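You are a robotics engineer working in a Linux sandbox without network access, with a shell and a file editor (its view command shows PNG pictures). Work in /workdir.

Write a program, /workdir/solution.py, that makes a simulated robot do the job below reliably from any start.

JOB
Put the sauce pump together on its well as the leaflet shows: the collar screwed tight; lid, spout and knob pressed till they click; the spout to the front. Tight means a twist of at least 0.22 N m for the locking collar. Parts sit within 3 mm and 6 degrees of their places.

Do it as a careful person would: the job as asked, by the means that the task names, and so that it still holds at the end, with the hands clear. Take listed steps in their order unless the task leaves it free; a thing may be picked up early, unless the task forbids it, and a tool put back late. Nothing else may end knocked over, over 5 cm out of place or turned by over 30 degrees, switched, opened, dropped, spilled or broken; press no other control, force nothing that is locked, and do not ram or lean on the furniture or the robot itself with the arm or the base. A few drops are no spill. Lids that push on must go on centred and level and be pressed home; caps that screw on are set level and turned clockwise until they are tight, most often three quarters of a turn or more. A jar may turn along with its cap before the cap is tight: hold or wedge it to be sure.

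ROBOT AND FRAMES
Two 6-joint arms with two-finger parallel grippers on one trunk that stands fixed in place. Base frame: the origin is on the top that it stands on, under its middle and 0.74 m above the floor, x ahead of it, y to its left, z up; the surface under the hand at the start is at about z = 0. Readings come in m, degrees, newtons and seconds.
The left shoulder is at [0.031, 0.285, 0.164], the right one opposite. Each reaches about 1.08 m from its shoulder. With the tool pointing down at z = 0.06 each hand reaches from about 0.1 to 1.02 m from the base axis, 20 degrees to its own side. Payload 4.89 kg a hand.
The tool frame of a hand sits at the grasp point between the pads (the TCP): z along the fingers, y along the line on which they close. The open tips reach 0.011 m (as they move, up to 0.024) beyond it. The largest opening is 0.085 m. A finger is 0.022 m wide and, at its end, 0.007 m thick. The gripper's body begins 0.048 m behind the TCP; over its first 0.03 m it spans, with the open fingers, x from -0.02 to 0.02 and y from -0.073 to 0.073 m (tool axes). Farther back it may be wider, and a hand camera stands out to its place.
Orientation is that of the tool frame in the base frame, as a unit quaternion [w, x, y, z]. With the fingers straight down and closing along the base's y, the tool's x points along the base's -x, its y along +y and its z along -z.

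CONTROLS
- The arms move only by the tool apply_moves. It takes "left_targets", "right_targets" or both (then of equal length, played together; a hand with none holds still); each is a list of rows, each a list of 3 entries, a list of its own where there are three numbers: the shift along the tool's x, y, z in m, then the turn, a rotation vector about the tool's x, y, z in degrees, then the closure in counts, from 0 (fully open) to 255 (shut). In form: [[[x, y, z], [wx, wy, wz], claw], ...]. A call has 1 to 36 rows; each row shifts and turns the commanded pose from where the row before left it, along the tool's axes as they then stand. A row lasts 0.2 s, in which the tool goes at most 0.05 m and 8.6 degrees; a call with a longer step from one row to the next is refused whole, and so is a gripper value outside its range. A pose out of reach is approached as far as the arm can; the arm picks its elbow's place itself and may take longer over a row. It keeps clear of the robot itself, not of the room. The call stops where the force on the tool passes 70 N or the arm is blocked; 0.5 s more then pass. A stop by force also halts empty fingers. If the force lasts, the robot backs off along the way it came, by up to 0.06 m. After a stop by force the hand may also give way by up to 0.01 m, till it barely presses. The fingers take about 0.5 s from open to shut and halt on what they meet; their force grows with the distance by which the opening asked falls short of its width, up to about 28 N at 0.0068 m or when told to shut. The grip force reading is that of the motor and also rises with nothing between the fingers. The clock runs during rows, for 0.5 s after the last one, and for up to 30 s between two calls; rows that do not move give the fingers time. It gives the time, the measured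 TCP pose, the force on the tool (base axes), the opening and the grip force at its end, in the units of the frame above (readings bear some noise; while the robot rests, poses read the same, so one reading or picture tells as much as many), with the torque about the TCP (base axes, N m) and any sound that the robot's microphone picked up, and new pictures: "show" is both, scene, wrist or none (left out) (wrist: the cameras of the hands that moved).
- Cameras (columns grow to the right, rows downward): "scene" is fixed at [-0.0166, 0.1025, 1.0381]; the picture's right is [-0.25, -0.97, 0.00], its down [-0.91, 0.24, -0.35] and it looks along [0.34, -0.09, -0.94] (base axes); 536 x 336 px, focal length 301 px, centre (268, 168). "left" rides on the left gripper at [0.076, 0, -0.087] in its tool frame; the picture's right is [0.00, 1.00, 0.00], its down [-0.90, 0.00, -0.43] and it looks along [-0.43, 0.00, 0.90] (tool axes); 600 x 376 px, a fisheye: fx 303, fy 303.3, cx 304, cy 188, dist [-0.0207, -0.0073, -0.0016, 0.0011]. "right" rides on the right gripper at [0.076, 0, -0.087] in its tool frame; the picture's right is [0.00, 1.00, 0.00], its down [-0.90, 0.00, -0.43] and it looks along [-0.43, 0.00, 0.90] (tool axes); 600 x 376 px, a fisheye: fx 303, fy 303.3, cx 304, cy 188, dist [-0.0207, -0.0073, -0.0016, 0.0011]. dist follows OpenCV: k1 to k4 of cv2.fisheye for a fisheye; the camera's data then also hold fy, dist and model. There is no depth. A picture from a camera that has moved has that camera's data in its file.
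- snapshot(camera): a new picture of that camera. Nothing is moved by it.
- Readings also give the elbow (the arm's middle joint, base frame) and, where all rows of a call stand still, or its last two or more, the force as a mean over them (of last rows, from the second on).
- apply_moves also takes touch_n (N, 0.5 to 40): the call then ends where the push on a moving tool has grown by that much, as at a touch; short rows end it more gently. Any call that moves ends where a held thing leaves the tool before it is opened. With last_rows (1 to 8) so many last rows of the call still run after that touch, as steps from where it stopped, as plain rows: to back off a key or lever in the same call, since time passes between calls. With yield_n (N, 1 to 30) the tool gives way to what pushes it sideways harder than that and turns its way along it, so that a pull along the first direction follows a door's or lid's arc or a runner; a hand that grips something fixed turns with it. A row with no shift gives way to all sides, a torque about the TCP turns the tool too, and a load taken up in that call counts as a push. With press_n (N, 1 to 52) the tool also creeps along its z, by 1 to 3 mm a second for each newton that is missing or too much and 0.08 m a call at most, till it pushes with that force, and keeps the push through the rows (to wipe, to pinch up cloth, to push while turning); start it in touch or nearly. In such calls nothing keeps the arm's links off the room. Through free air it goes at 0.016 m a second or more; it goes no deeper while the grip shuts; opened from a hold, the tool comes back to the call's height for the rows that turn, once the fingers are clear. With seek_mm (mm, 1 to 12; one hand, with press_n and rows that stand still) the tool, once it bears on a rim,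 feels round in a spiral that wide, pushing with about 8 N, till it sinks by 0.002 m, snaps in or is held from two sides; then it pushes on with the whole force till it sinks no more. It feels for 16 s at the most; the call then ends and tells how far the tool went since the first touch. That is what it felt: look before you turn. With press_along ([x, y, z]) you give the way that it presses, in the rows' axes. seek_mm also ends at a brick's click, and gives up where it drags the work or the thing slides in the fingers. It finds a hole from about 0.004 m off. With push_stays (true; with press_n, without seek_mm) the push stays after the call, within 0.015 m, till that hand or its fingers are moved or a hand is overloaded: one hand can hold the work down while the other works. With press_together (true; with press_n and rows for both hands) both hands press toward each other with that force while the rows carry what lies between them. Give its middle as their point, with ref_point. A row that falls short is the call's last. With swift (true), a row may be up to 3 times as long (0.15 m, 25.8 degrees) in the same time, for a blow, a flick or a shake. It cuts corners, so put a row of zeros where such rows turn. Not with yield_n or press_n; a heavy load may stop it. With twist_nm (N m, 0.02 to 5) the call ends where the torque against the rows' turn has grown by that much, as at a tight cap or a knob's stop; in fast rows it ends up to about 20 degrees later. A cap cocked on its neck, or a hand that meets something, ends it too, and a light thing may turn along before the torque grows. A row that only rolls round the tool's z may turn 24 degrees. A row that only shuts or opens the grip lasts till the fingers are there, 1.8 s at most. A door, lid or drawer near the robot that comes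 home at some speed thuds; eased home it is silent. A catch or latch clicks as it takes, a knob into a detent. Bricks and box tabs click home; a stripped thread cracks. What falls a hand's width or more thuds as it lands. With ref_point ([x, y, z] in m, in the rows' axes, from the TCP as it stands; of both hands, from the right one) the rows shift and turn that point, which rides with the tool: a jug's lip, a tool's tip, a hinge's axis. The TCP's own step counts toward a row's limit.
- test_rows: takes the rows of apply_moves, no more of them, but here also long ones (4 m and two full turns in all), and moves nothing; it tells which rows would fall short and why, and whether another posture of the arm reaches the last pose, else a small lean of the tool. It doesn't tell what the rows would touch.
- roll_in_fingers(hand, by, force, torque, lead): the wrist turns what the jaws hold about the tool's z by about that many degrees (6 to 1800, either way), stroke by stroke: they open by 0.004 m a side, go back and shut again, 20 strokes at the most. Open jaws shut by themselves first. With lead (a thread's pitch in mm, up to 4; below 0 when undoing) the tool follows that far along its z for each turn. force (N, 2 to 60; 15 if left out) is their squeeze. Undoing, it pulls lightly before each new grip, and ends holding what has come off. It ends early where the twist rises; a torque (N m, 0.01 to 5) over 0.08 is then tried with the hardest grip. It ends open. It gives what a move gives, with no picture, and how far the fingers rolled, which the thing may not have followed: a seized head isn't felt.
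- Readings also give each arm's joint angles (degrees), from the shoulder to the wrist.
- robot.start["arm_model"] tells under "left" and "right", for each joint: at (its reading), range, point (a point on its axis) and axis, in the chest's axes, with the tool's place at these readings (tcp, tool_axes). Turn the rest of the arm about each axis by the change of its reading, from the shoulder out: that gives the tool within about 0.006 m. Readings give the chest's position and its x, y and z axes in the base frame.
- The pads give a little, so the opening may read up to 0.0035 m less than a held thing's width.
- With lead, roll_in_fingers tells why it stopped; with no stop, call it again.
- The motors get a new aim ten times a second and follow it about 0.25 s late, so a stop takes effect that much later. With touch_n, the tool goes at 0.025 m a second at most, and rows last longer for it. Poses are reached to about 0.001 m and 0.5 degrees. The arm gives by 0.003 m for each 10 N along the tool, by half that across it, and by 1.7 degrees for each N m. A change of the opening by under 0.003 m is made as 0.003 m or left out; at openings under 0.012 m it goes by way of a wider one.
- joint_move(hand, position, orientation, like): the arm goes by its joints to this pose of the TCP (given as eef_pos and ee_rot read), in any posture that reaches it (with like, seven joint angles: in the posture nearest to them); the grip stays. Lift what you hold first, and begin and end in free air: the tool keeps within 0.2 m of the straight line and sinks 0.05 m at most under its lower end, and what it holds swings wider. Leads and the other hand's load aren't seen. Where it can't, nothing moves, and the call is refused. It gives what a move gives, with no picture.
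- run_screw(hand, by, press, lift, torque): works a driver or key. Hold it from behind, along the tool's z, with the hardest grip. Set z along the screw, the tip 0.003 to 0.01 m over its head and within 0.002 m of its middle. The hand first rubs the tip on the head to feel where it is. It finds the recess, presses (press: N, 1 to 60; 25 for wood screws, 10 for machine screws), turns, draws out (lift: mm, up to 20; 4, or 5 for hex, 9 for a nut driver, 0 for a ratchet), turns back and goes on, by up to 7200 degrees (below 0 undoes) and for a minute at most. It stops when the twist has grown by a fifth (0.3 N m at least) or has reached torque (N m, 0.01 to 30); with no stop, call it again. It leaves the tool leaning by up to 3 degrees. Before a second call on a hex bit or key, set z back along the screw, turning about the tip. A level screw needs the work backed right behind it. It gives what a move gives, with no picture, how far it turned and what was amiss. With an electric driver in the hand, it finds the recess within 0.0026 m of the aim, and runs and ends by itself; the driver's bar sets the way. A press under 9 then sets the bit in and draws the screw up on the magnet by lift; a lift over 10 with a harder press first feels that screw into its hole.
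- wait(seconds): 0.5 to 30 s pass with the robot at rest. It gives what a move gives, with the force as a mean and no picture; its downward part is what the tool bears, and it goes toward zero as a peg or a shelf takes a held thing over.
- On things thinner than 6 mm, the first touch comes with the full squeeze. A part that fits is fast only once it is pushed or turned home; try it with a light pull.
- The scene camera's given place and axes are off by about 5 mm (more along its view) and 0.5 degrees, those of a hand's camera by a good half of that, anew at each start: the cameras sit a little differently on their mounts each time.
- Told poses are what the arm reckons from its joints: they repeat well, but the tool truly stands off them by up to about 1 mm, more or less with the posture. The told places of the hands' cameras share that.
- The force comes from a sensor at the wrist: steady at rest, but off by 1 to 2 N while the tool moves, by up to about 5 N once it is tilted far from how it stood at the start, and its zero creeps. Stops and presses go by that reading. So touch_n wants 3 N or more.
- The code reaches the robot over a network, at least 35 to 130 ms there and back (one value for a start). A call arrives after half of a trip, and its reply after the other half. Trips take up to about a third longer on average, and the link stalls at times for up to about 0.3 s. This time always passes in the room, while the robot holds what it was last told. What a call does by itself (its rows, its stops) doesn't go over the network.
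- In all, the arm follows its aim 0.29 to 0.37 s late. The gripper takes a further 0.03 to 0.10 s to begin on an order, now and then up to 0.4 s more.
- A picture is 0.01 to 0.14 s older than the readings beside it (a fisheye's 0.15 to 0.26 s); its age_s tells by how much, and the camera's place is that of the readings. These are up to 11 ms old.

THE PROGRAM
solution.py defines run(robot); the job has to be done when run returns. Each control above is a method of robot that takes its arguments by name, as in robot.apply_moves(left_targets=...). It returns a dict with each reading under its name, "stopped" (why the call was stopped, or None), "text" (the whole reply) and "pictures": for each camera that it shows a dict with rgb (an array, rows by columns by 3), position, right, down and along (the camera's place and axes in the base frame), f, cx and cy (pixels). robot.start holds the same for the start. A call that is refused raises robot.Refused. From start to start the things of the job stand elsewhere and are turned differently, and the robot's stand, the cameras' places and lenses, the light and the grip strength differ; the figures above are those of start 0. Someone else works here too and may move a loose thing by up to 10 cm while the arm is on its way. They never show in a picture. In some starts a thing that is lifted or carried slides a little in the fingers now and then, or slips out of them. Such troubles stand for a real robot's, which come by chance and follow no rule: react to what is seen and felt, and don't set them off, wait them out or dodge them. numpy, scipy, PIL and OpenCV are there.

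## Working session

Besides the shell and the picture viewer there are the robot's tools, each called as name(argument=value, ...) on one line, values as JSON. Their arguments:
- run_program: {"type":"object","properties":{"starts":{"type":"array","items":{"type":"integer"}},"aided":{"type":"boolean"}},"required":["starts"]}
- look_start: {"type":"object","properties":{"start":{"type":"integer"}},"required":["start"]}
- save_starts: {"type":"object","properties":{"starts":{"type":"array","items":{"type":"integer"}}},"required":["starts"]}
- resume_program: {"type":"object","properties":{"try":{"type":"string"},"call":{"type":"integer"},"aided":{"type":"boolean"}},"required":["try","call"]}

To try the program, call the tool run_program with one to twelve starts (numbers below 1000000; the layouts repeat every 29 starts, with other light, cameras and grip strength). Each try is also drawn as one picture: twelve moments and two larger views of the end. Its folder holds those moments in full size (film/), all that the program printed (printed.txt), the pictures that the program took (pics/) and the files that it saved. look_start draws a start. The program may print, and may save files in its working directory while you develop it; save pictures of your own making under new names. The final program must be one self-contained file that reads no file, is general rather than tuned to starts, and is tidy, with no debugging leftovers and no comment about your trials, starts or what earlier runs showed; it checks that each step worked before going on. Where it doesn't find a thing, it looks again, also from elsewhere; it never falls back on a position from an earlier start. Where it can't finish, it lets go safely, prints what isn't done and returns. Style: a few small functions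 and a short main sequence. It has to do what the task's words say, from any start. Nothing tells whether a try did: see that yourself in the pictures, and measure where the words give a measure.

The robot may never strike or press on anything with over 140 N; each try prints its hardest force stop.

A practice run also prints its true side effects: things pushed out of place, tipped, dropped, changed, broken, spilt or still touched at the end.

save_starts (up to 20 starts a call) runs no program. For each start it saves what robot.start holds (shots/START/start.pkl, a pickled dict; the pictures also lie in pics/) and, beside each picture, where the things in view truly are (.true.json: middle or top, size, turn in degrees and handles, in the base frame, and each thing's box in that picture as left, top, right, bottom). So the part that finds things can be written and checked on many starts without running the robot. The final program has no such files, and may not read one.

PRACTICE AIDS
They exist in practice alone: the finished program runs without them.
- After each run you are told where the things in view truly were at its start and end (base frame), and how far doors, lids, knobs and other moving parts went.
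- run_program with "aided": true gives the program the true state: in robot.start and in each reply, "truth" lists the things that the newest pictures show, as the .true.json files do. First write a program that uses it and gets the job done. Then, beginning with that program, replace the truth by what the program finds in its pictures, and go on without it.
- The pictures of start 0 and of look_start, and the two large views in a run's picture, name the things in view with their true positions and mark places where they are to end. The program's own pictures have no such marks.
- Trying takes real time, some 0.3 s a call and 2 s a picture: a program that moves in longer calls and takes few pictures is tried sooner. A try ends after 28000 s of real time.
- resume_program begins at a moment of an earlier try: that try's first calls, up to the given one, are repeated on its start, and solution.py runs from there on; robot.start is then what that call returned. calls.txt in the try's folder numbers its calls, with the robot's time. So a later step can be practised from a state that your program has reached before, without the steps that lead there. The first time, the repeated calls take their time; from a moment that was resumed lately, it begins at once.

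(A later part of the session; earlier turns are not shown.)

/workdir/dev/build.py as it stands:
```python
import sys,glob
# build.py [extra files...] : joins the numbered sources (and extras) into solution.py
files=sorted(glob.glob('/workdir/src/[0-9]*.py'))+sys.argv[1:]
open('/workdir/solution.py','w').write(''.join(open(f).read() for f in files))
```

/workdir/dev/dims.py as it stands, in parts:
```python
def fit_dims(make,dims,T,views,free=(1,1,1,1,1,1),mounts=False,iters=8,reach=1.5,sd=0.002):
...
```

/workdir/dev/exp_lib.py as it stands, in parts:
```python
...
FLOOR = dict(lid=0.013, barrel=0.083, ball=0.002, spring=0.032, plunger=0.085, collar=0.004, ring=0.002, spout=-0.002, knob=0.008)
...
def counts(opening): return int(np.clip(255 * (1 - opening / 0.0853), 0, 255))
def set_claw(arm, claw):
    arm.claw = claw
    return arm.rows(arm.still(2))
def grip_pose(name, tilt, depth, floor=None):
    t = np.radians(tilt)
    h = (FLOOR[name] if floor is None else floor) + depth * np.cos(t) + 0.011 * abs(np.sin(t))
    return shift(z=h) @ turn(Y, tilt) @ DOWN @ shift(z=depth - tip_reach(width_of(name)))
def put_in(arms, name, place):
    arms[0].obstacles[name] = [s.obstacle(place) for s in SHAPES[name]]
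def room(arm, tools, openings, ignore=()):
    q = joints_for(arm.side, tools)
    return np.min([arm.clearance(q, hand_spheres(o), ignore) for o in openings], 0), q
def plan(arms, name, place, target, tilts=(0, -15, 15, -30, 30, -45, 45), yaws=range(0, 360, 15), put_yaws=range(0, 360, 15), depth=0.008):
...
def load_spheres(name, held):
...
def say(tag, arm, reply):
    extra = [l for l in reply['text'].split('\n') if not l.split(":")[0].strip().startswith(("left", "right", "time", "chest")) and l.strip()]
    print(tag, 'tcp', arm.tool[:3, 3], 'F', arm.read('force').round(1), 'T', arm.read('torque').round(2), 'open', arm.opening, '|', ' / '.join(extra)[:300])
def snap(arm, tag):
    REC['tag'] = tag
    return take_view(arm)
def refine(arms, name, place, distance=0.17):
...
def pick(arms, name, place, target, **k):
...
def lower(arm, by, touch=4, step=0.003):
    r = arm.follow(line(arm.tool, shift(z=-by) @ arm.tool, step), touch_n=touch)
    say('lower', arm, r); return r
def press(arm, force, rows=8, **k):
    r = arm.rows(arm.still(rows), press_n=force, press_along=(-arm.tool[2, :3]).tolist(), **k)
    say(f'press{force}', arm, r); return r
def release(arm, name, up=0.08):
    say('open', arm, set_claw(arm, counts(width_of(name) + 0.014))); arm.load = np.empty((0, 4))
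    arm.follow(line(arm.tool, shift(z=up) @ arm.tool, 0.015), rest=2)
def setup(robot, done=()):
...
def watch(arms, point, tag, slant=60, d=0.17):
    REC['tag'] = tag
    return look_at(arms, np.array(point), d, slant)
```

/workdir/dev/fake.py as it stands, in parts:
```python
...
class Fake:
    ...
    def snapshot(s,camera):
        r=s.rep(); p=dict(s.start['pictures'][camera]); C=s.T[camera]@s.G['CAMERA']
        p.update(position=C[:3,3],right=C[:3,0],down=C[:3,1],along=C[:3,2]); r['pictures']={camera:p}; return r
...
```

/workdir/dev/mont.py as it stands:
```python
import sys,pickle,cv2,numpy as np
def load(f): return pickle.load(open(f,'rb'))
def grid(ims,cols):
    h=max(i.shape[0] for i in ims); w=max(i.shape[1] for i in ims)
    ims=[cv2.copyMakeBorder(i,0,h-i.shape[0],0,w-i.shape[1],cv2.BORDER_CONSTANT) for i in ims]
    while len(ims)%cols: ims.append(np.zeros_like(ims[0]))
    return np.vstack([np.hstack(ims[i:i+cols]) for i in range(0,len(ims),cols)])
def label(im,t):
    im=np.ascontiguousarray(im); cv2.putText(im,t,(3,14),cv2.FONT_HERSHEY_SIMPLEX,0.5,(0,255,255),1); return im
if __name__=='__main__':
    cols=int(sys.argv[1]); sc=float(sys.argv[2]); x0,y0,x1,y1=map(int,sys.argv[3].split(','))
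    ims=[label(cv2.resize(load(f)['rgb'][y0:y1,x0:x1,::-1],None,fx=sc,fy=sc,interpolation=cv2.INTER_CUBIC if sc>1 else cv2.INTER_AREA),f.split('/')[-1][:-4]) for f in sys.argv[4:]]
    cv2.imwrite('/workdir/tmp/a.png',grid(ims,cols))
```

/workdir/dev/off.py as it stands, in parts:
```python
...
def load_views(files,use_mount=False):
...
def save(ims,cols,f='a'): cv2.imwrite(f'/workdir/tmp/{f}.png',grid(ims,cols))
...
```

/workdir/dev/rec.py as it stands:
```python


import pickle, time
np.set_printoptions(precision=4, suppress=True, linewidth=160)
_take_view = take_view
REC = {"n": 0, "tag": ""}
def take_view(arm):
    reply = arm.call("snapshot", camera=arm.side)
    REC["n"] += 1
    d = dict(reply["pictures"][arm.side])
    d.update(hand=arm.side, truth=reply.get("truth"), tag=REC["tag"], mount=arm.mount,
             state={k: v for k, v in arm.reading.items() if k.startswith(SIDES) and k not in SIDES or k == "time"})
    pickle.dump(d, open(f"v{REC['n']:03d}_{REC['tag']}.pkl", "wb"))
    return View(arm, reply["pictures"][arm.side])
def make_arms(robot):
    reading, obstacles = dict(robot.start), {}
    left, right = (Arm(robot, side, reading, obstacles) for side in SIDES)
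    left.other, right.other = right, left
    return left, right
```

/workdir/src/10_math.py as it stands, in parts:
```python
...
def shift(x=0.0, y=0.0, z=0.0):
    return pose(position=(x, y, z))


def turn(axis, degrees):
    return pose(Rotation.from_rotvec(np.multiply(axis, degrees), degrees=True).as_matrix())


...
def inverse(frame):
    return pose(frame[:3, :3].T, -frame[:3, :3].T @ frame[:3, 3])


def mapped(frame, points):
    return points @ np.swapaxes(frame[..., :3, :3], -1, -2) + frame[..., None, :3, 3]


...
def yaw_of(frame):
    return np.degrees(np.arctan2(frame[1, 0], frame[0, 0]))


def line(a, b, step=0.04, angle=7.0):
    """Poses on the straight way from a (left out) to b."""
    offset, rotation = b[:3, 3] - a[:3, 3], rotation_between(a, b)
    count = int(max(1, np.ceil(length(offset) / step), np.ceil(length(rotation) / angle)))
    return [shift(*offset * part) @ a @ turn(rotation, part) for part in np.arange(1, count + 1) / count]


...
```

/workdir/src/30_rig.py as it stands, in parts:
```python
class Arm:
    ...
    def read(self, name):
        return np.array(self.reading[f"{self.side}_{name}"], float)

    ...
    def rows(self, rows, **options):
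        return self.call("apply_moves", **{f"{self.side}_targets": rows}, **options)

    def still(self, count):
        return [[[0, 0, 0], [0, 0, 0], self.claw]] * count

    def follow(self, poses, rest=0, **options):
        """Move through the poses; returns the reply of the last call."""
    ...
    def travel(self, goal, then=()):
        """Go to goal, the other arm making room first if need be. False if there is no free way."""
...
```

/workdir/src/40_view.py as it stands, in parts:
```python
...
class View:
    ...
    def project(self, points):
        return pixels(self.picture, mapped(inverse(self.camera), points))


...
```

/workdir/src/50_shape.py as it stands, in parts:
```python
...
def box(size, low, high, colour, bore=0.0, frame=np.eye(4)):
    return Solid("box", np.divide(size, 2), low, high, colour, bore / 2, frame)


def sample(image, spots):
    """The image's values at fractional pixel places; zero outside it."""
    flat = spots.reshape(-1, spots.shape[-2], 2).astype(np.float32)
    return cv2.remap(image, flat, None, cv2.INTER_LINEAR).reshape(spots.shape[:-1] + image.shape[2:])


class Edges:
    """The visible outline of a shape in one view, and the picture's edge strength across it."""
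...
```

resume_program(try="012_start0", call=131, aided=true)

```text
start 0: the program ran to its end; ended at 339 s after 30 calls; force stops 0; side effects: pump collar is still touched; picture: runs/013_start0/film.png
truly, at the start (base frame, m): pump barrel middle [0.37, 0.299, 0.048], turned 31.0 degrees; pump spring middle [0.366, 0.1, 0.025], turned -179.0 degrees; pump plunger middle [0.136, 0.312, 0.061], turned -58.0 degrees; portion ring middle [0.133, -0.072, 0.008], turned -16.0 degrees; well lid middle [0.394, -0.158, 0.017], turned 53.0 degrees; locking collar middle [0.164, 0.016, 0.013], turned -168.0 degrees; spout head middle [0.329, -0.295, 0.01], turned 76.0 degrees; pump knob middle [0.371, -0.424, 0.013], turned 164.0 degrees; leaflet middle [0.604, -0.02, 0.133], turned -88.0 degrees
truly, at the end (base frame, m): pump barrel middle [0.308, 0.0, 0.088], turned -16.0 degrees; pump plunger middle [0.308, 0.001, 0.151], turned 128.0 degrees; portion ring middle [0.133, -0.072, 0.008], turned -16.0 degrees; well lid middle [0.308, 0.0, 0.109], turned 90.0 degrees; locking collar middle [0.308, 0.0, 0.127], turned 86.0 degrees; spout head middle [0.329, -0.295, 0.01], turned 76.0 degrees; pump knob middle [0.371, -0.424, 0.013], turned 164.0 degrees; leaflet middle [0.604, -0.02, 0.133], turned -88.0 degrees; drying board middle [0.184, 0.236, 0.012], turned -58.0 degrees; drying board middle [0.253, -0.26, 0.011], turned -90.0 degrees
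up tcp [0.3079 0.0005 0.1552] F [ 0.6 -0.1  0.6] T [0.02 0.08 0.01] open 0.0664 | 
regrip tcp [0.3091 0.0004 0.1553] F [ 3.6 -0.6  0. ] T [-0.05  0.03  0.  ] open 0.0513 | 
turn -89.9 tcp [ 0.3089 -0.0005  0.1548] F [ 2.6 -4.8  0.6] T [-0.04  0.06  0.07] open 0.0513 | 
turn -29.9 tcp [ 0.3079 -0.0008  0.1545] F [-0.2 -3.6  0.6] T [0.14 0.05 0.09] open 0.0513 | 
turn 30.0 tcp [ 0.3073 -0.      0.1545] F [-2.9 -1.7  0.6] T [ 0.   -0.03  0.11] open 0.0513 | 
turn 90.1 tcp [0.3077 0.0008 0.1546] F [-2.3  1.7  0.2] T [-0.06 -0.02  0.13] open 0.0513 | 
turn 150.3 tcp [0.3085 0.001  0.1546] F [ 2.1  4.1 -0.1] T [-0.05  0.08  0.15] open 0.0513 | 
[([0.308, 0.0, 0.13], 73.0, 0, [0.118, 0.143])]
regrip tcp [0.3087 0.     0.1552] F [ 0.7 -0.3  0.5] T [0.01 0.06 0.01] open 0.0513 | 
turn -90.1 tcp [ 0.3086 -0.0002  0.1547] F [-0.6 -3.9  0.8] T [-0.02  0.04  0.09] open 0.0513 | 
turn -30.0 tcp [ 0.3081 -0.0001  0.1547] F [-0.1 -2.7  0.1] T [-0.06  0.04  0.1 ] open 0.0513 | 
turn 30.1 tcp [0.3079 0.     0.1546] F [-0.2 -3.2  0.5] T [0.01 0.07 0.13] open 0.0513 | 
turn 89.6 tcp [0.3079 0.     0.1548] F [0.2 0.3 0.2] T [-0.04 -0.03  0.04] open 0.0513 | 
turn 149.8 tcp [0.3081 0.     0.1549] F [-0.1  0.   0.9] T [-0.09 -0.19  0.1 ] open 0.0513 | 
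[([0.308, 0.0, 0.128], 134.0, 0, [0.115, 0.14])]
regrip tcp [0.3085 0.0002 0.1552] F [ 0.9 -0.2  0.6] T [0.06 0.07 0.01] open 0.0513 | 
turn -104.5 tcp [0.3083 0.0002 0.155 ] F [-0.4 -0.6  0.9] T [ 0.01 -0.02 -0.79] open 0.0513 | stopped in row 5 (right hand): the torque grew by the amount asked; the commanded pose is now the measured one
[([0.308, 0.0, 0.127], 87.0, 0, [0.115, 0.14])]
more -102.5 tcp [0.3081 0.0003 0.1551] F [ 0.1 -0.1  0.8] T [-0.01  0.01  0.69] open 0.0513 | 
more -98.6 tcp [0.3081 0.0004 0.155 ] F [-0.7  1.6  0.1] T [-0.01  0.06  0.73] open 0.0519 | 
more -94.5 tcp [ 0.3085 -0.0003  0.155 ] F [ 1.5 -2.2  0.7] T [-0.06  0.06  0.57] open 0.0528 | 
more -90.5 tcp [ 0.3083 -0.0001  0.155 ] F [1.  0.6 0.2] T [-0.06  0.09  0.52] open 0.0528 | 
more -86.1 tcp [ 0.3081 -0.      0.155 ] F [0.6 0.  0.3] T [0.03 0.07 0.41] open 0.0528 | 
[([0.308, 0.0, 0.127], 86.0, 0, [0.115, 0.14])]
```

```bash
cd /workdir && tail -1 runs/013_start0/calls.txt; cat > dev/e5.py <<'EOF'
def tr(arm, *names):
    REC['tag'] = 'tr'; take_view(arm); r = arm.reading
    return [(o['name'], o['centre'], o['yaw'], o['tilt'], o['foot_top_z']) for o in r['truth'] if any(n in o['name'] for n in names)]
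def run(robot):
    arms, P = setup(robot, done=('lid', 'barrel', 'ball', 'spring', 'plunger', 'collar')); W = P['well']; ob = arms[0].obstacles
    for a in arms: a.claw = counts(a.opening)
    release(arms[1], 'collar', 0.09)
    put_in(arms, 'lid', W @ shift(z=0.092)); put_in(arms, 'collar', W @ shift(z=0.115)); put_in(arms, 'plunger', W @ shift(z=0.0985))
    ob['stack'] = ob.pop('plunger')
    name = 'ring'; P[name] = refine(arms, name, P[name]); put_in(arms, name, P[name])
    arm, pp = pick(arms, name, P[name], W @ shift(z=0.14))
    arm.travel(shift(z=0.075) @ pp, [pp]); snap(arm, name + '_over'); print('seat', pp[2, 3])
    lower(arm, 0.08, touch=3); release(arm, name, 0.075); put_in(arms, 'ring', W @ shift(z=0.14))
    name = 'spout'; P[name] = refine(arms, name, P[name]); put_in(arms, name, P[name]); FLOOR[name] = -0.004
    arm, pp = pick(arms, name, P[name], W @ shift(z=0.185), tilts=(90, -90, 75, -75), yaws=(90, 270), put_yaws=range(0, 360, 15), depth=0.008)
    arm.travel(shift(z=0.03) @ pp, [pp]); snap(arm, name + '_over'); print('bottom at rod top', pp[2, 3] + 0.0185, arm.joints, arm.tool)
    print(tr(arm, 'spout'))
    watch([arm.other], (0.308, 0, 0.21), 'spout_over', 75, 0.17)
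    lower(arm, 0.05, touch=3); print(tr(arm.other, 'spout', 'plunger'))
EOF
python3 dev/build.py dev/rec.py dev/exp_lib.py dev/e5.py; sed -i "s/r=s.rep(); p=dict/r=s.rep(); r['truth']=[]; p=dict/" dev/fake.py; python3 dev/fake.py 0 | grep -E "plan|start|Err|bottom"
```

```text
161 339.1 s snapshot
plan ring left 0
plan spout left 90
bottom at rod top 0.2105 [38.6767 51.6891 53.919  15.6081 81.3233 -0.    ] [[-0.      0.5    -0.866   0.3218]
start 0 time 61 calls 32
```

resume_program(try="013_start0", call=161, aided=true)

```text
start 0: the program ran to its end; ended at 426 s after 35 calls; force stops 0; side effects: pump head is still touched; picture: runs/014_start0/film.png
truly, at the start (base frame, m): pump barrel middle [0.37, 0.299, 0.048], turned 31.0 degrees; pump spring middle [0.366, 0.1, 0.025], turned -179.0 degrees; pump plunger middle [0.136, 0.312, 0.061], turned -58.0 degrees; portion ring middle [0.133, -0.072, 0.008], turned -16.0 degrees; well lid middle [0.394, -0.158, 0.017], turned 53.0 degrees; locking collar middle [0.164, 0.016, 0.013], turned -168.0 degrees; spout head middle [0.329, -0.295, 0.01], turned 76.0 degrees; pump knob middle [0.371, -0.424, 0.013], turned 164.0 degrees; leaflet middle [0.604, -0.02, 0.133], turned -88.0 degrees
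truly, at the end (base frame, m): pump plunger middle [0.308, 0.0, 0.153], turned 128.0 degrees; portion ring middle [0.308, 0.001, 0.147], turned -30.0 degrees; well lid middle [0.308, 0.0, 0.109], turned 90.0 degrees; locking collar middle [0.308, 0.0, 0.127], turned 86.0 degrees; spout head middle [0.286, -0.037, 0.22], turned -31.0 degrees; pump knob middle [0.371, -0.424, 0.013], turned 164.0 degrees; leaflet middle [0.611, -0.02, 0.133], turned -88.0 degrees; drying board middle [0.253, -0.26, 0.011], turned -90.0 degrees; drying board middle [0.184, 0.236, 0.012], turned -58.0 degrees
open tcp [0.3082 0.0002 0.1549] F [ 0.3  0.1 -0.1] T [0.   0.04 0.  ] open 0.0661 | 
refine ring [-0.0267  0.022   0.2878] 0.61
plan ring right 0
claw 129 0.042
down tcp [ 0.1331 -0.0718  0.0259] F [0.4 0.3 0.4] T [-0.03  0.04  0.03] open 0.0415 | 
grip tcp [ 0.1331 -0.0718  0.026 ] F [0.8 0.1 0.6] T [0.01 0.09 0.02] open 0.0261 | 
lift tcp [ 0.1333 -0.0718  0.0859] F [-0.2  0.3 -0.1] T [-0.02 -0.04 -0.01] open 0.0261 | 
seat 0.16603472626391752
lower tcp [0.3076 0.0003 0.1662] F [0.6 0.6 1. ] T [-0.02  0.04  0.02] open 0.0261 | stopped in row 27 (right hand): the force on the tool changed by as much as was asked; the commanded pose now lies on the row's line, as far along as the tool got
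open tcp [0.3076 0.0003 0.1662] F [0.3 0.4 0.3] T [-0.03  0.02  0.02] open 0.04 | 
refine spout [ 0.0651 -0.438  -0.7939] 0.44
plan spout left 90
claw 123 0.0441
down tcp [ 0.3053 -0.3316  0.0299] F [ 0.6 -0.3  0.4] T [0.03 0.1  0.01] open 0.0441 | 
grip tcp [ 0.3053 -0.3316  0.0301] F [ 0.7 -0.3  0.7] T [0.01 0.12 0.01] open 0.0275 | 
lift tcp [ 0.3052 -0.3315  0.0899] F [-0.2 -0.1 -0.9] T [-0.01 -0.01  0.  ] open 0.0275 | 
bottom at rod top 0.2105 [38.7 51.7 53.9 15.7 81.4 -0.1] [[ 0.0004  0.4988 -0.8667  0.3218]
 [ 0.0014  0.8667  0.4988 -0.0081]
 [ 1.     -0.0014 -0.0004  0.2216]
 [ 0.      0.      0.      1.    ]]
[('spout head', [0.286, -0.037, 0.236], -31.0, 1, [0.214, 0.258])]
lower tcp [ 0.3219 -0.0079  0.2056] F [ 3.2  3.1 -5.8] T [0.26 0.51 0.62] open 0.0275 | the left forearm leant on something, up to 10 N / stopped in row 8 (left hand): the force on the tool changed by as much as was asked; the commanded pose now lies on the row's line, as far along as the tool got
[('pump plunger', [0.308, 0.0, 0.153], 128.0, 0, [0.1, 0.205]), ('spout head', [0.286, -0.037, 0.22], -31.0, 1, [0.198, 0.242])]
```

```bash
cd /workdir && tail -8 runs/014_start0/calls.txt | tr '\n' ';'; ls runs/014_start0 runs/014_start0/film; python3 dev/mont.py 3 0.9 0,0,600,376 runs/014_start0/v*_{held,over,tr}.pkl
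```

```text
189 411.8 s apply_moves;190 411.9 s snapshot;191 420.4 s apply_moves;192 422.6 s apply_moves;193 422.8 s snapshot;194 423.1 s snapshot;195 425.9 s apply_moves;196 426.1 s snapshot;runs/014_start0:
calls.txt
film
film.png
pics
printed.txt
solution.py
v001_ring.pkl
v002_ring.pkl
v003_ring_held.pkl
v004_ring_over.pkl
v005_spout.pkl
v006_spout.pkl
v007_spout_held.pkl
v008_spout_over.pkl
v009_tr.pkl
v010_tr.pkl

runs/014_start0/film:
00_277s.png
01_292s.png
02_292s.png
03_308s.png
04_327s.png
05_346s.png
06_346s.png
07_366s.png
08_387s.png
09_408s.png
10_408s.png
11_426s.png
```

View /workdir/tmp/a.png

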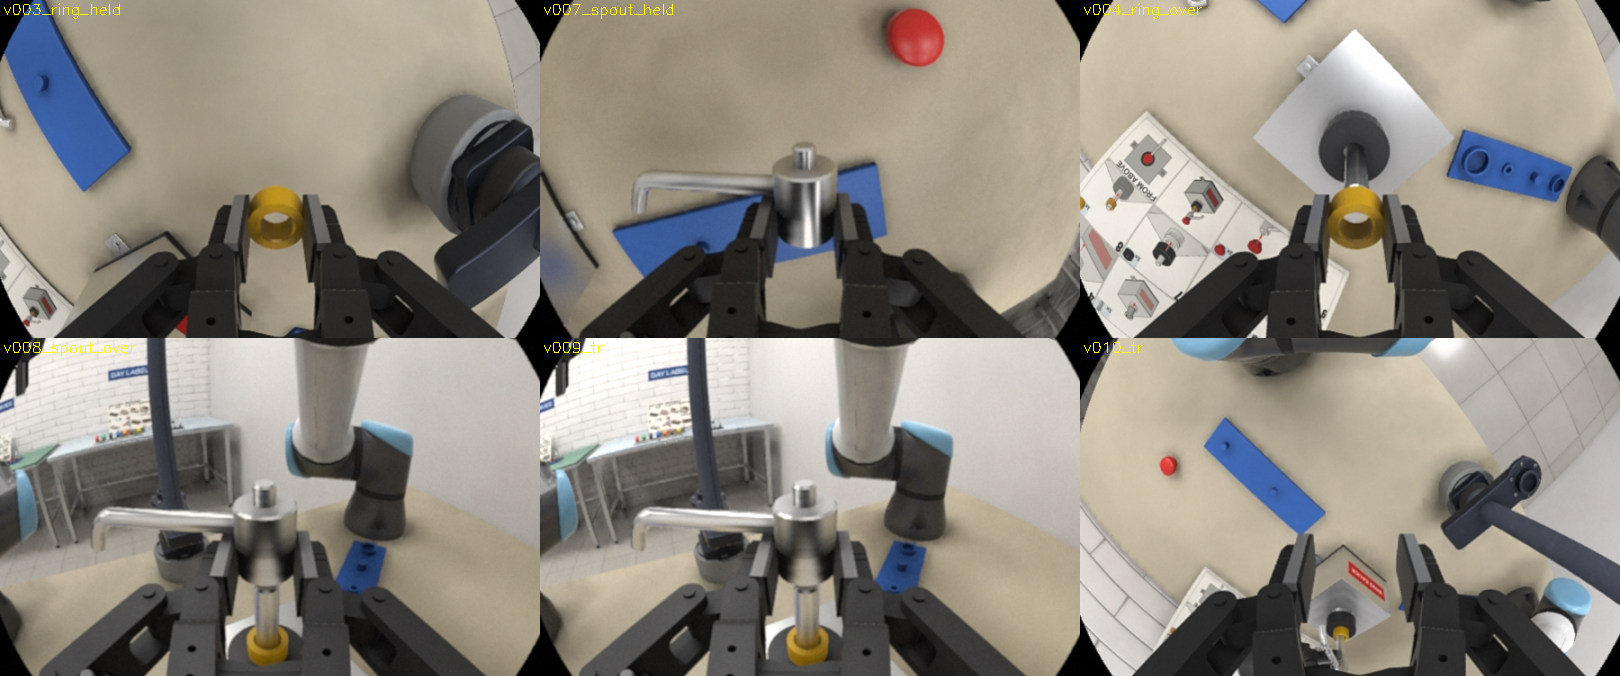

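View /workdir/runs/014_start0/film.png

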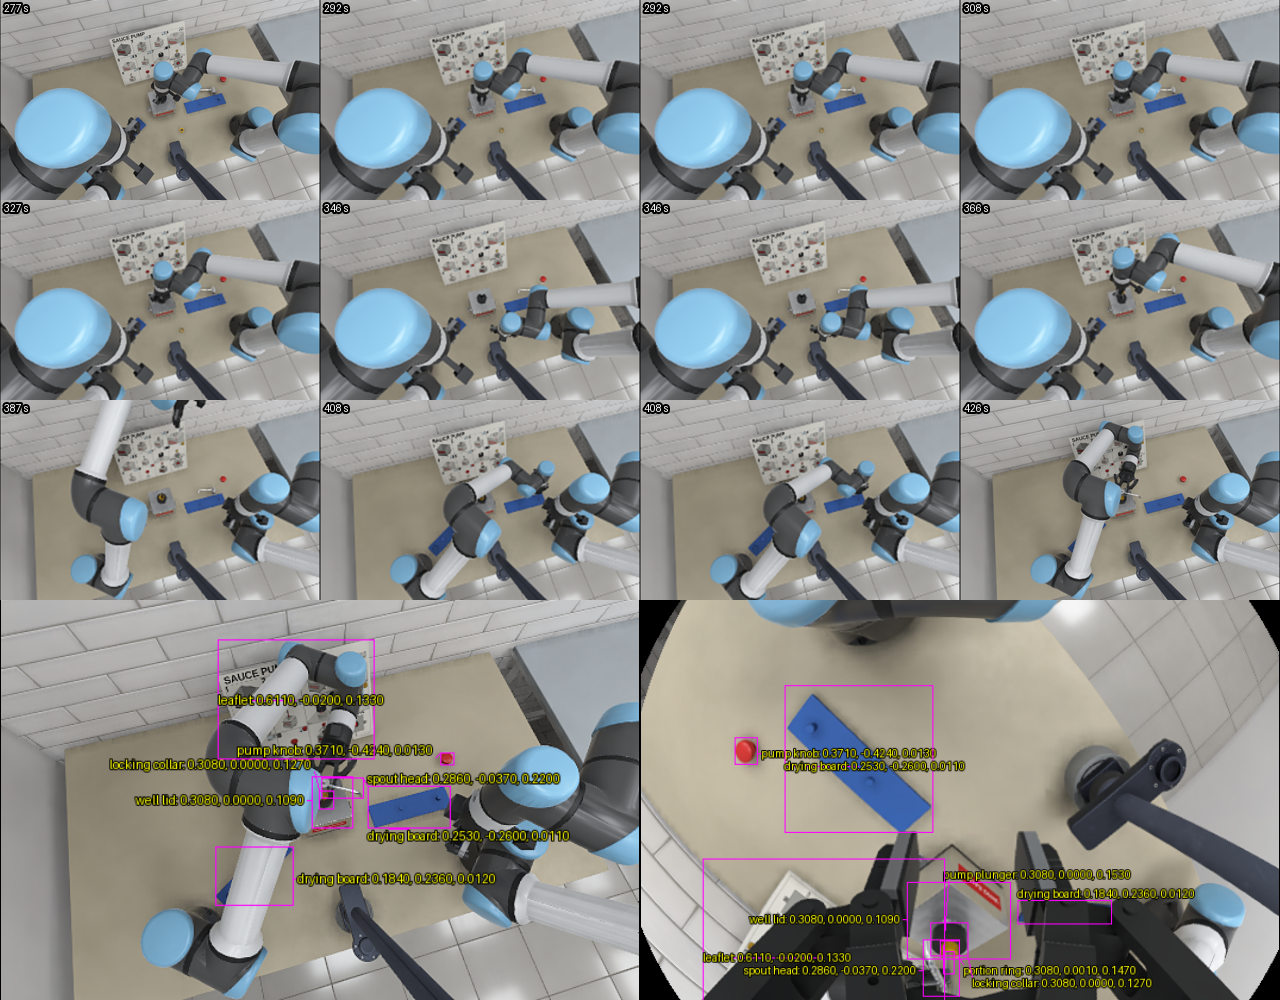

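```bash
cd /workdir && cat > dev/t8.py <<'EOF'
exec(open('/workdir/dev/off.py').read())
V=load_views(sorted(glob.glob('runs/008_start0/*.pkl')+glob.glob('runs/007_start0/v*.pkl')+glob.glob('runs/005_start0/v*.pkl'))); M=load('tmp/mount0.pkl')
for v in V: v.arm.mount=M[v.arm.side]
L=shift(.604,-.02,0)@turn(Z,2)
pts=mapped(L,np.array([(x,y,z) for x in(-.0965,.0965) for y in(-.21,.21) for z in(0,.265)]))
sc=[(sample(v.free,v.project(pts)[None])[0]>0.9).sum() for v in V]
ims=[]
for i in np.argsort(sc)[::-1][:6]:
    v=V[i]; im=v.picture['rgb'][:,:,::-1].copy()
    for a in range(8):
        for b in (a^1,a^2,a^4):
            if a<b: cv2.polylines(im,[v.project(np.linspace(pts[a],pts[b],20)).astype(np.int32)],False,(0,255,0),1)
    ims.append(label(im,v.name))
save(ims,3)
EOF
python3 dev/t8.py
```

```text
(no output)
```

View /workdir/tmp/a.png

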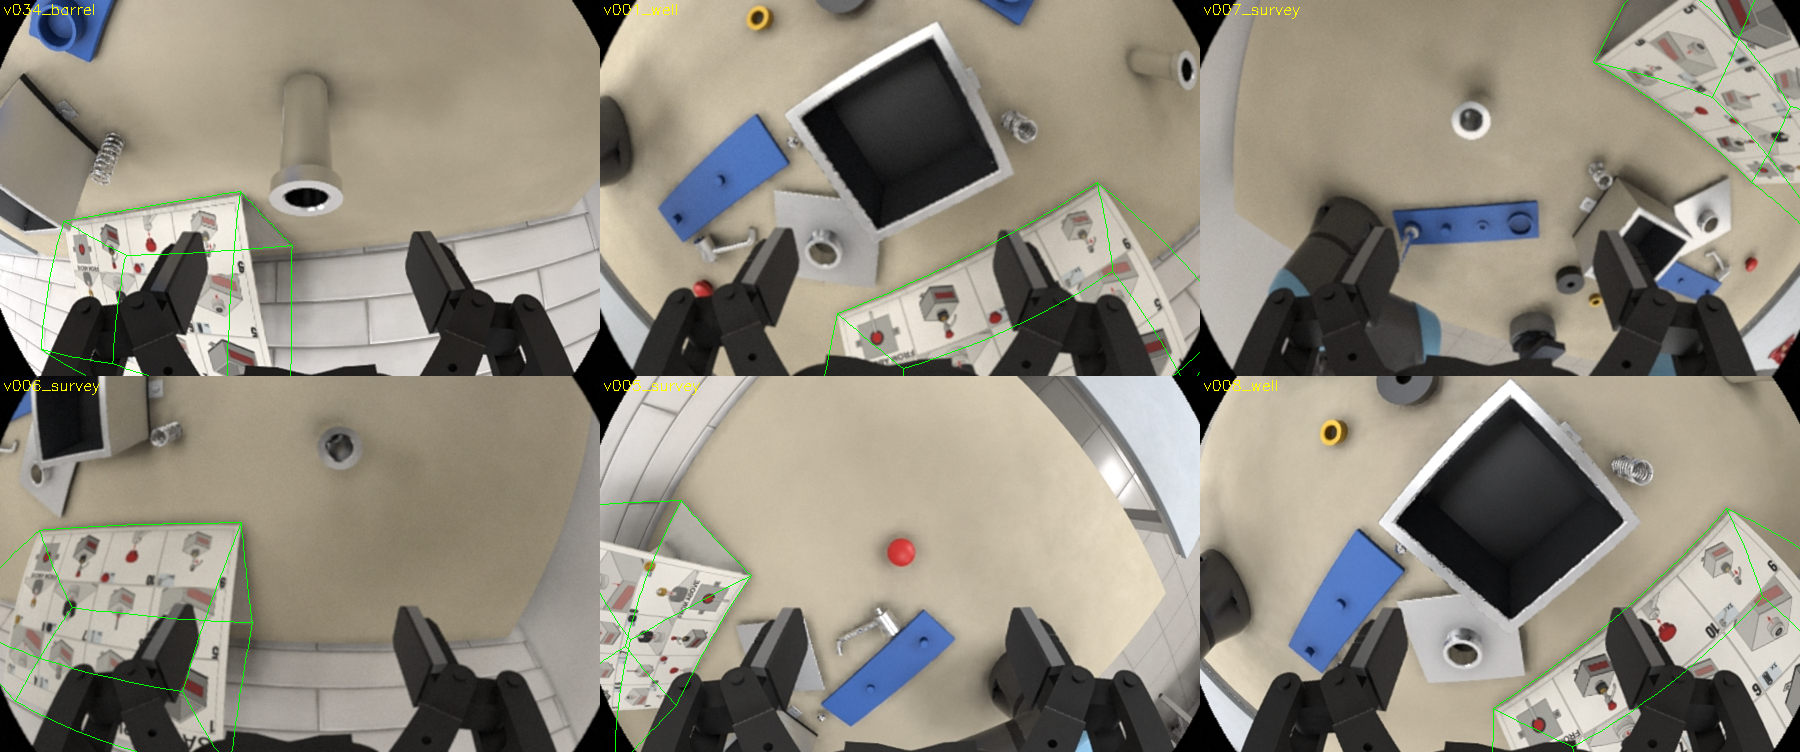

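```bash
cd /workdir && cat > dev/t8.py <<'EOF'
exec(open('/workdir/dev/off.py').read())
V=load_views(sorted(glob.glob('runs/008_start0/*.pkl')+glob.glob('runs/007_start0/v*.pkl')+glob.glob('runs/005_start0/v*.pkl'))); M=load('tmp/mount0.pkl')
for v in V: v.arm.mount=M[v.arm.side]
L=shift(.604,-.02,0)@turn(Z,2)
for a in range(10,40,2):
    sh=[box((0.002,.42),0,.265/np.cos(np.radians(a)),'paper',frame=shift(-.0955)@turn(Y,a))]
    st=np.vstack([Edges(sh,L,v).strength for v in V]); print(a,len(st),st[:,29:36].max(1).mean().round(3))
pts=mapped(L,np.array([(x,y,z) for x,z in((-.0965,0),(0,.265),(.0965,0)) for y in(-.21,.21)]))
sc=[(sample(v.free,v.project(pts[2:])[None])[0]>0.9).sum() for v in V]
ims=[]
for i in np.argsort(sc)[::-1][:3]:
    v=V[i]; im=v.picture['rgb'][:,:,::-1].copy()
    for a,b in((0,1),(2,3),(4,5),(0,2),(2,4),(1,3),(3,5)): cv2.polylines(im,[v.project(np.linspace(pts[a],pts[b],20)).astype(np.int32)],False,(0,255,0),1)
    ims.append(label(im,v.name))
save(ims,3)
EOF
python3 dev/t8.py
```

```text
10 2352 0.381
12 2356 0.383
14 2356 0.391
16 2350 0.408
18 2320 0.423
20 2386 0.438
22 2359 0.457
24 2362 0.481
26 2361 0.517
28 2394 0.542
30 2516 0.542
32 2523 0.511
34 2575 0.47
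36 2699 0.452
38 2721 0.437
```

View /workdir/tmp/a.png

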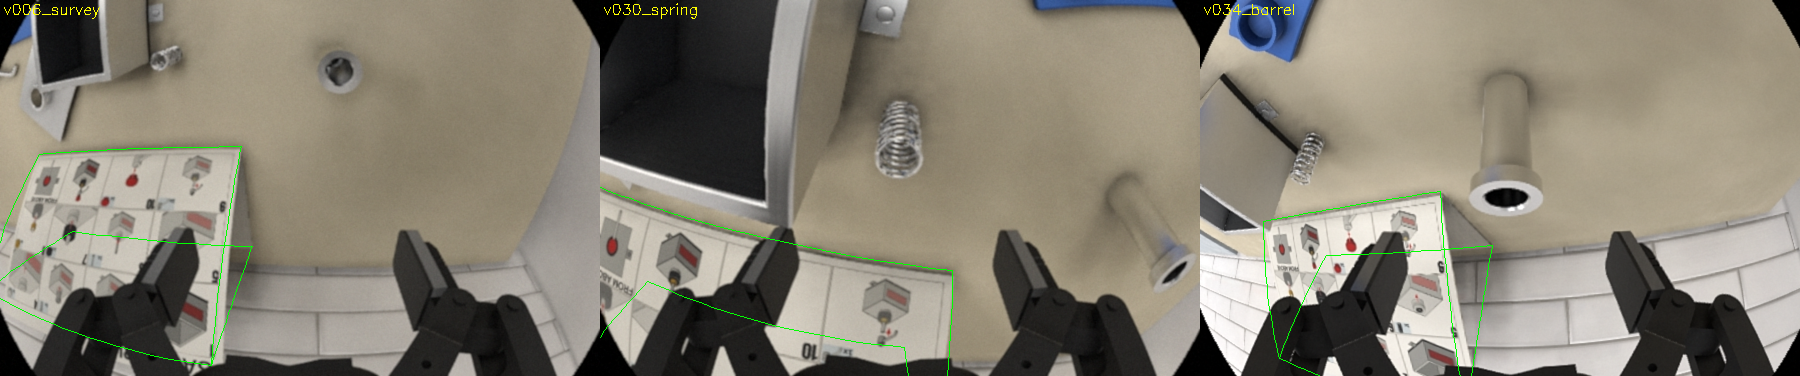

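```bash
cd /workdir && cat > dev/t8.py <<'EOF'
exec(open('/workdir/dev/off.py').read()); exec(open('/workdir/dev/dims.py').read())
V=load_views(sorted(glob.glob('runs/008_start0/*.pkl')+glob.glob('runs/007_start0/v*.pkl')+glob.glob('runs/005_start0/v*.pkl'))); M=load('tmp/mount0.pkl')
for v in V: v.arm.mount=M[v.arm.side]
L=shift(.604,-.02,0)@turn(Z,2)
mk=lambda x,z,a,h,w:[box((0.001,w),0,h,'paper',frame=shift(x,0,z)@turn(Y,a*1000))]
sh,L2=fit_dims(mk,dict(x=-.0955,z=.004,a=.029,h=.297,w=.42),L,V,(0,0,0,0,0,1),sd=.003); print(L2)
EOF
python3 dev/t8.py; cat > dev/e6.py <<'EOF'
def tr(arm, *names):
    REC['tag'] = 'tr'; take_view(arm); r = arm.reading
    return [(o['name'], o['centre'], o['yaw'], o['tilt'], o['foot_top_z']) for o in r['truth'] if any(n in o['name'] for n in names)]
def run(robot):
    arms, P = setup(robot, done=('lid', 'barrel', 'ball', 'spring', 'plunger', 'collar', 'ring', 'spout')); W = P['well']; ob = arms[0].obstacles
    for a in arms: a.claw = counts(a.opening)
    arm = arms[0]; arm.claw = 255; name = 'spout'
    put_in(arms, 'lid', W @ shift(z=0.092)); put_in(arms, 'collar', W @ shift(z=0.115)); put_in(arms, 'plunger', W @ shift(z=0.1005))
    ob['stack'] = ob.pop('plunger'); put_in(arms, 'ring', W @ shift(z=0.14)); FLOOR[name] = -0.004
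    g = turn(Z, 90) @ grip_pose(name, 90, 0.008)
    arm.load = load_spheres(name, inverse(g))
    puts = np.array([W @ shift(z=0.18) @ turn(Z, k) @ g for k in range(0, 360, 15)])
    r, q = room(arm, puts, (0.03, 0.045), ('stack',)); print(r)
    pp = puts[np.argmax(np.minimum(r, room(arm, shift(z=0.04) @ puts, (0.03,), ('stack',))[0]))]
    print(arm.travel(shift(z=0.036) @ pp, [pp])); print('bottom at rod top', pp[2, 3] + 0.0255, arm.joints, yaw_of(pp @ inverse(g)))
    print(tr(arm, 'spout', 'plunger'))
    lower(arm, 0.05, touch=3); print(tr(arm, 'spout', 'plunger'))
    say('open', arm, set_claw(arm, counts(0.044))); arm.load = np.empty((0, 4))
    arm.follow(line(arm.tool, arm.tool @ shift(z=-0.05), 0.015), rest=2); print(tr(arm, 'spout', 'plunger'))
EOF
sed -i 's/^    ob\["leaflet"\] = .*/    Lp = shift(*L["centre"][:2]) @ turn(Z, L["yaw"] + 90); ob["leaflet"] = [block(Lp @ shift(-0.0955, 0, 0.005) @ turn(Y, 30) @ shift(0.03, 0, 0.15), 0.035, 0.215, 0.155)]/' dev/exp_lib.py; python3 dev/build.py dev/rec.py dev/exp_lib.py dev/e6.py
```

```text
{'x': -95.8, 'z': 4.57, 'a': 29.86, 'h': 299.12, 'w': 420.77} [604. -20.   0.] yaw 2.01 tilt 0.0 rms 0.38
[[ 0.9994 -0.0351  0.      0.604 ]
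 [ 0.0351  0.9994 -0.     -0.02  ]
 [-0.      0.      1.      0.    ]
 [ 0.      0.      0.      1.    ]]
```

resume_program(try="014_start0", call=190, aided=true)

```text
start 0: the program ran to its end; ended at 427 s after 7 calls; force stops 0; side effects: none; picture: runs/015_start0/film.png
truly, at the start (base frame, m): pump barrel middle [0.37, 0.299, 0.048], turned 31.0 degrees; pump spring middle [0.366, 0.1, 0.025], turned -179.0 degrees; pump plunger middle [0.136, 0.312, 0.061], turned -58.0 degrees; portion ring middle [0.133, -0.072, 0.008], turned -16.0 degrees; well lid middle [0.394, -0.158, 0.017], turned 53.0 degrees; locking collar middle [0.164, 0.016, 0.013], turned -168.0 degrees; spout head middle [0.329, -0.295, 0.01], turned 76.0 degrees; pump knob middle [0.371, -0.424, 0.013], turned 164.0 degrees; leaflet middle [0.604, -0.02, 0.133], turned -88.0 degrees
truly, at the end (base frame, m): pump plunger middle [0.308, 0.001, 0.151], turned 158.0 degrees; portion ring middle [0.307, 0.0, 0.147], turned -31.0 degrees; well lid middle [0.308, 0.0, 0.109], turned 90.0 degrees; locking collar middle [0.308, 0.0, 0.127], turned 86.0 degrees; spout head middle [0.288, -0.036, 0.22], turned -30.0 degrees; pump knob middle [0.371, -0.424, 0.013], turned 164.0 degrees; leaflet middle [0.604, -0.02, 0.133], turned -88.0 degrees; drying board middle [0.253, -0.26, 0.011], turned -90.0 degrees; drying board middle [0.184, 0.236, 0.012], turned -58.0 degrees
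[-1.     -1.     -1.     -1.     -1.     -1.     -1.     -1.     -1.     -0.0364 -0.0214 -0.0129  0.003   0.0182  0.0208  0.0157 -0.0126 -0.0265 -0.0276
 -0.0216  0.0004  0.0208  0.0208 -1.    ]
True
bottom at rod top 0.2125 [ 49.3  55.4  46.6  12.  100.7   0. ] -149.99999999999997
[('pump plunger', [0.308, 0.001, 0.151], 128.0, 0, [0.098, 0.203]), ('spout head', [0.27, -0.021, 0.237], -61.0, 1, [0.215, 0.26])]
lower tcp [ 0.3158 -0.0141  0.2055] F [ 4.   2.5 -4. ] T [0.3  0.14 0.67] open 0.0275 | stopped in row 9 (left hand): the force on the tool changed by as much as was asked; the commanded pose now lies on the row's line, as far along as the tool got
[('pump plunger', [0.308, 0.0, 0.154], 128.0, 0, [0.101, 0.206]), ('spout head', [0.271, -0.021, 0.22], -61.0, 1, [0.197, 0.242])]
open tcp [ 0.3159 -0.0141  0.2051] F [ 4.6  2.2 -4.3] T [0.31 0.13 0.65] open 0.0444 | 
[('pump plunger', [0.308, 0.001, 0.151], 158.0, 0, [0.098, 0.203]), ('spout head', [0.288, -0.036, 0.22], -30.0, 5, [0.194, 0.245])]
```

```bash
cd /workdir && tail -8 runs/015_start0/calls.txt | tr '\n' ';'; python3 dev/mont.py 3 1.5 100,50,500,376 runs/015_start0/v*_tr.pkl
```

```text
190 411.9 s snapshot;191 419.9 s apply_moves;192 420.1 s snapshot;193 422.7 s apply_moves;194 422.9 s snapshot;195 424.5 s apply_moves;196 426.5 s apply_moves;197 426.7 s snapshot;
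```

View /workdir/tmp/a.png

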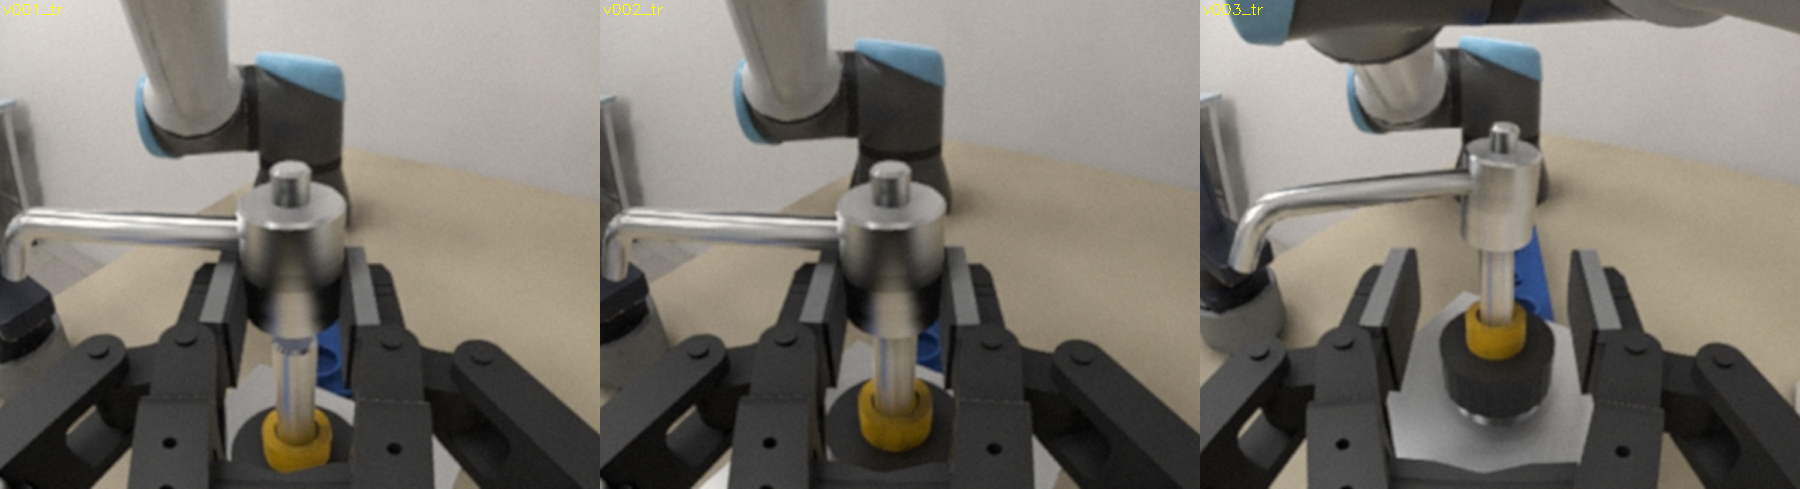

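```bash
cd /workdir && cat > dev/e7.py <<'EOF'
def tr(arm, *names):
    REC['tag'] = 'tr'; take_view(arm); r = arm.reading
    return [(o['name'], o['centre'], o['yaw'], o['tilt'], o['foot_top_z']) for o in r['truth'] if any(n in o['name'] for n in names)]
def run(robot):
    arms, P = setup(robot, done=('lid', 'barrel', 'ball', 'spring', 'plunger', 'collar', 'ring', 'spout')); W = P['well']; ob = arms[0].obstacles
    for a in arms: a.claw = counts(a.opening)
    arm = arms[0]; arm.claw = 255; name = 'spout'
    for i in range(7):
        say('step', arm, arm.follow([shift(z=-0.002) @ arm.tool], rest=3))
        if i % 2: print(tr(arm, 'spout', 'plunger'))
    for f in (10, 15, 20, 25):
        r = press(arm, f); print(tr(arm, 'spout', 'plunger'))
        if 'snap' in r['text']: break
    say('open', arm, set_claw(arm, counts(0.044))); arm.load = np.empty((0, 4))
    arm.follow(line(arm.tool, arm.tool @ shift(z=-0.05), 0.015), rest=2); print(tr(arm, 'spout', 'plunger'))
EOF
python3 dev/build.py dev/rec.py dev/exp_lib.py dev/e7.py
```

```text
(no output)
```

resume_program(try="015_start0", call=194, aided=true)

```text
start 0: the program ran to its end; ended at 451 s after 21 calls; force stops 0; side effects: none; picture: runs/016_start0/film.png
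truly, at the start (base frame, m): pump barrel middle [0.37, 0.299, 0.048], turned 31.0 degrees; pump spring middle [0.366, 0.1, 0.025], turned -179.0 degrees; pump plunger middle [0.136, 0.312, 0.061], turned -58.0 degrees; portion ring middle [0.133, -0.072, 0.008], turned -16.0 degrees; well lid middle [0.394, -0.158, 0.017], turned 53.0 degrees; locking collar middle [0.164, 0.016, 0.013], turned -168.0 degrees; spout head middle [0.329, -0.295, 0.01], turned 76.0 degrees; pump knob middle [0.371, -0.424, 0.013], turned 164.0 degrees; leaflet middle [0.604, -0.02, 0.133], turned -88.0 degrees
truly, at the end (base frame, m): pump plunger middle [0.308, 0.0, 0.151], turned 128.0 degrees; portion ring middle [0.308, 0.0, 0.147], turned -30.0 degrees; well lid middle [0.308, 0.0, 0.109], turned 90.0 degrees; locking collar middle [0.308, 0.0, 0.127], turned 86.0 degrees; spout head middle [0.271, -0.021, 0.209], turned -60.0 degrees; pump knob middle [0.371, -0.424, 0.013], turned 164.0 degrees; leaflet middle [0.604, -0.02, 0.133], turned -88.0 degrees; drying board middle [0.253, -0.26, 0.011], turned -90.0 degrees; drying board middle [0.184, 0.236, 0.012], turned -58.0 degrees
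step tcp [ 0.3157 -0.0139  0.2032] F [ 4.2  2.8 -3.5] T [0.21 0.08 0.72] open 0.0275 | 
step tcp [ 0.3157 -0.014   0.2022] F [4.  3.1 0. ] T [0.28 0.13 0.73] open 0.0275 | 
[('pump plunger', [0.308, 0.0, 0.151], 128.0, 0, [0.098, 0.203]), ('spout head', [0.271, -0.021, 0.216], -61.0, 1, [0.194, 0.238])]
step tcp [ 0.3153 -0.0138  0.2013] F [4.6 2.9 1.8] T [0.37 0.19 0.77] open 0.0275 | 
step tcp [ 0.3158 -0.0137  0.2004] F [4.4 2.9 5.2] T [0.41 0.21 0.85] open 0.0275 | 
[('pump plunger', [0.308, 0.0, 0.151], 128.0, 0, [0.098, 0.203]), ('spout head', [0.271, -0.021, 0.214], -61.0, 1, [0.192, 0.237])]
step tcp [ 0.3155 -0.0137  0.1996] F [4.6 2.1 8. ] T [0.43 0.21 0.76] open 0.0275 | 
step tcp [ 0.3153 -0.0136  0.1959] F [4.6 2.3 5.4] T [0.42 0.21 0.74] open 0.0275 | heard: snap
[('pump plunger', [0.308, 0.0, 0.151], 128.0, 0, [0.098, 0.203]), ('spout head', [0.27, -0.021, 0.21], -61.0, 1, [0.188, 0.232])]
step tcp [ 0.3158 -0.0134  0.195 ] F [3.5 2.1 7.8] T [0.35 0.17 0.68] open 0.0275 | 
press10 tcp [ 0.3153 -0.0133  0.1949] F [ 4.7  2.2 11.1] T [0.34 0.15 0.74] open 0.0275 | 
[('pump plunger', [0.308, 0.0, 0.151], 128.0, 0, [0.098, 0.203]), ('spout head', [0.27, -0.021, 0.209], -61.0, 1, [0.187, 0.231])]
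press15 tcp [ 0.3153 -0.0134  0.1948] F [ 5.1  2.7 13.6] T [0.44 0.2  0.81] open 0.0275 | 
[('pump plunger', [0.308, 0.0, 0.151], 128.0, 0, [0.098, 0.203]), ('spout head', [0.27, -0.021, 0.209], -61.0, 1, [0.187, 0.231])]
press20 tcp [ 0.3155 -0.0133  0.1945] F [ 4.9  2.6 19.7] T [0.55 0.27 0.82] open 0.0275 | 
[('pump plunger', [0.308, 0.0, 0.151], 128.0, 0, [0.098, 0.203]), ('spout head', [0.271, -0.021, 0.209], -61.0, 1, [0.188, 0.231])]
press25 tcp [ 0.3155 -0.0139  0.1883] F [ 3.9  3.1 16.7] T [0.52 0.25 0.67] open 0.0267 | 
[('pump plunger', [0.308, 0.0, 0.151], 128.0, 0, [0.098, 0.203]), ('spout head', [0.271, -0.021, 0.209], -60.0, 0, [0.188, 0.231])]
open tcp [ 0.3155 -0.014   0.1883] F [ 4.   3.  -2.7] T [0.26 0.11 0.71] open 0.0441 | 
[('pump plunger', [0.308, 0.0, 0.151], 128.0, 0, [0.098, 0.203]), ('spout head', [0.271, -0.021, 0.209], -60.0, 0, [0.188, 0.231])]
```

```bash
cd /workdir && tail -1 runs/016_start0/calls.txt; cat > dev/e8.py <<'EOF'
def tr(arm, *names):
    REC['tag'] = 'tr'; take_view(arm); r = arm.reading
    return [(o['name'], o['centre'], o['yaw'], o['tilt'], o['foot_top_z']) for o in r['truth'] if any(n in o['name'] for n in names)]
def run(robot):
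    arms, P = setup(robot, done=('lid', 'barrel', 'ball', 'spring', 'plunger', 'collar', 'ring', 'spout')); W = P['well']; ob = arms[0].obstacles
    for a in arms: a.claw = counts(a.opening)
    put_in(arms, 'lid', W @ shift(z=0.092)); put_in(arms, 'collar', W @ shift(z=0.115)); put_in(arms, 'plunger', W @ shift(z=0.0985)); put_in(arms, 'ring', W @ shift(z=0.14))
    name = 'spout'; S = W @ shift(z=0.188) @ turn(Z, -150); put_in(arms, name, S); FLOOR[name] = 0.012
    arm, p, pp, g = plan(arms, name, S, S, tilts=(0,), yaws=(0, 180), put_yaws=(0,180))
    set_claw(arm, counts(0.044)); arm.travel(p @ shift(z=-0.05), [p])
    say('down', arm, arm.follow(line(arm.tool, p, 0.012), rest=2)); say('grip', arm, set_claw(arm, 255))
    for i in range(3):
        say('turn', arm, arm.rows([[[0, 0, 0], [0, 0, 5], 255]] * 2 + arm.still(2))); print(tr(arm, 'spout', 'plunger'))
    release(arm, name, 0.04); print(tr(arm, 'spout', 'plunger'))
    S = W @ shift(z=0.188) @ turn(Z, 180); put_in(arms, name, S)
    name = 'knob'; P[name] = refine(arms, name, P[name]); put_in(arms, name, P[name])
    arm, pp = pick(arms, name, P[name], W @ shift(z=0.222))
    arm.travel(shift(z=0.02) @ pp, [pp]); snap(arm, name + '_over'); print('seat', pp[2, 3])
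    lower(arm, 0.025, touch=3); print(tr(arm, 'spout', 'knob'))
    for i in range(8):
        r = arm.follow([shift(z=-0.002) @ arm.tool], rest=3); say('step', arm, r)
        if i % 2: print(tr(arm, 'spout', 'knob'))
        if 'snap' in r['text']: break
    press(arm, 12); release(arm, name, 0.04)
    watch(arms, (0.308, 0, 0.22), 'knob_in', 65, 0.2)
EOF
python3 dev/build.py dev/rec.py dev/exp_lib.py dev/e8.py
```

```text
215 451.3 s snapshot
```

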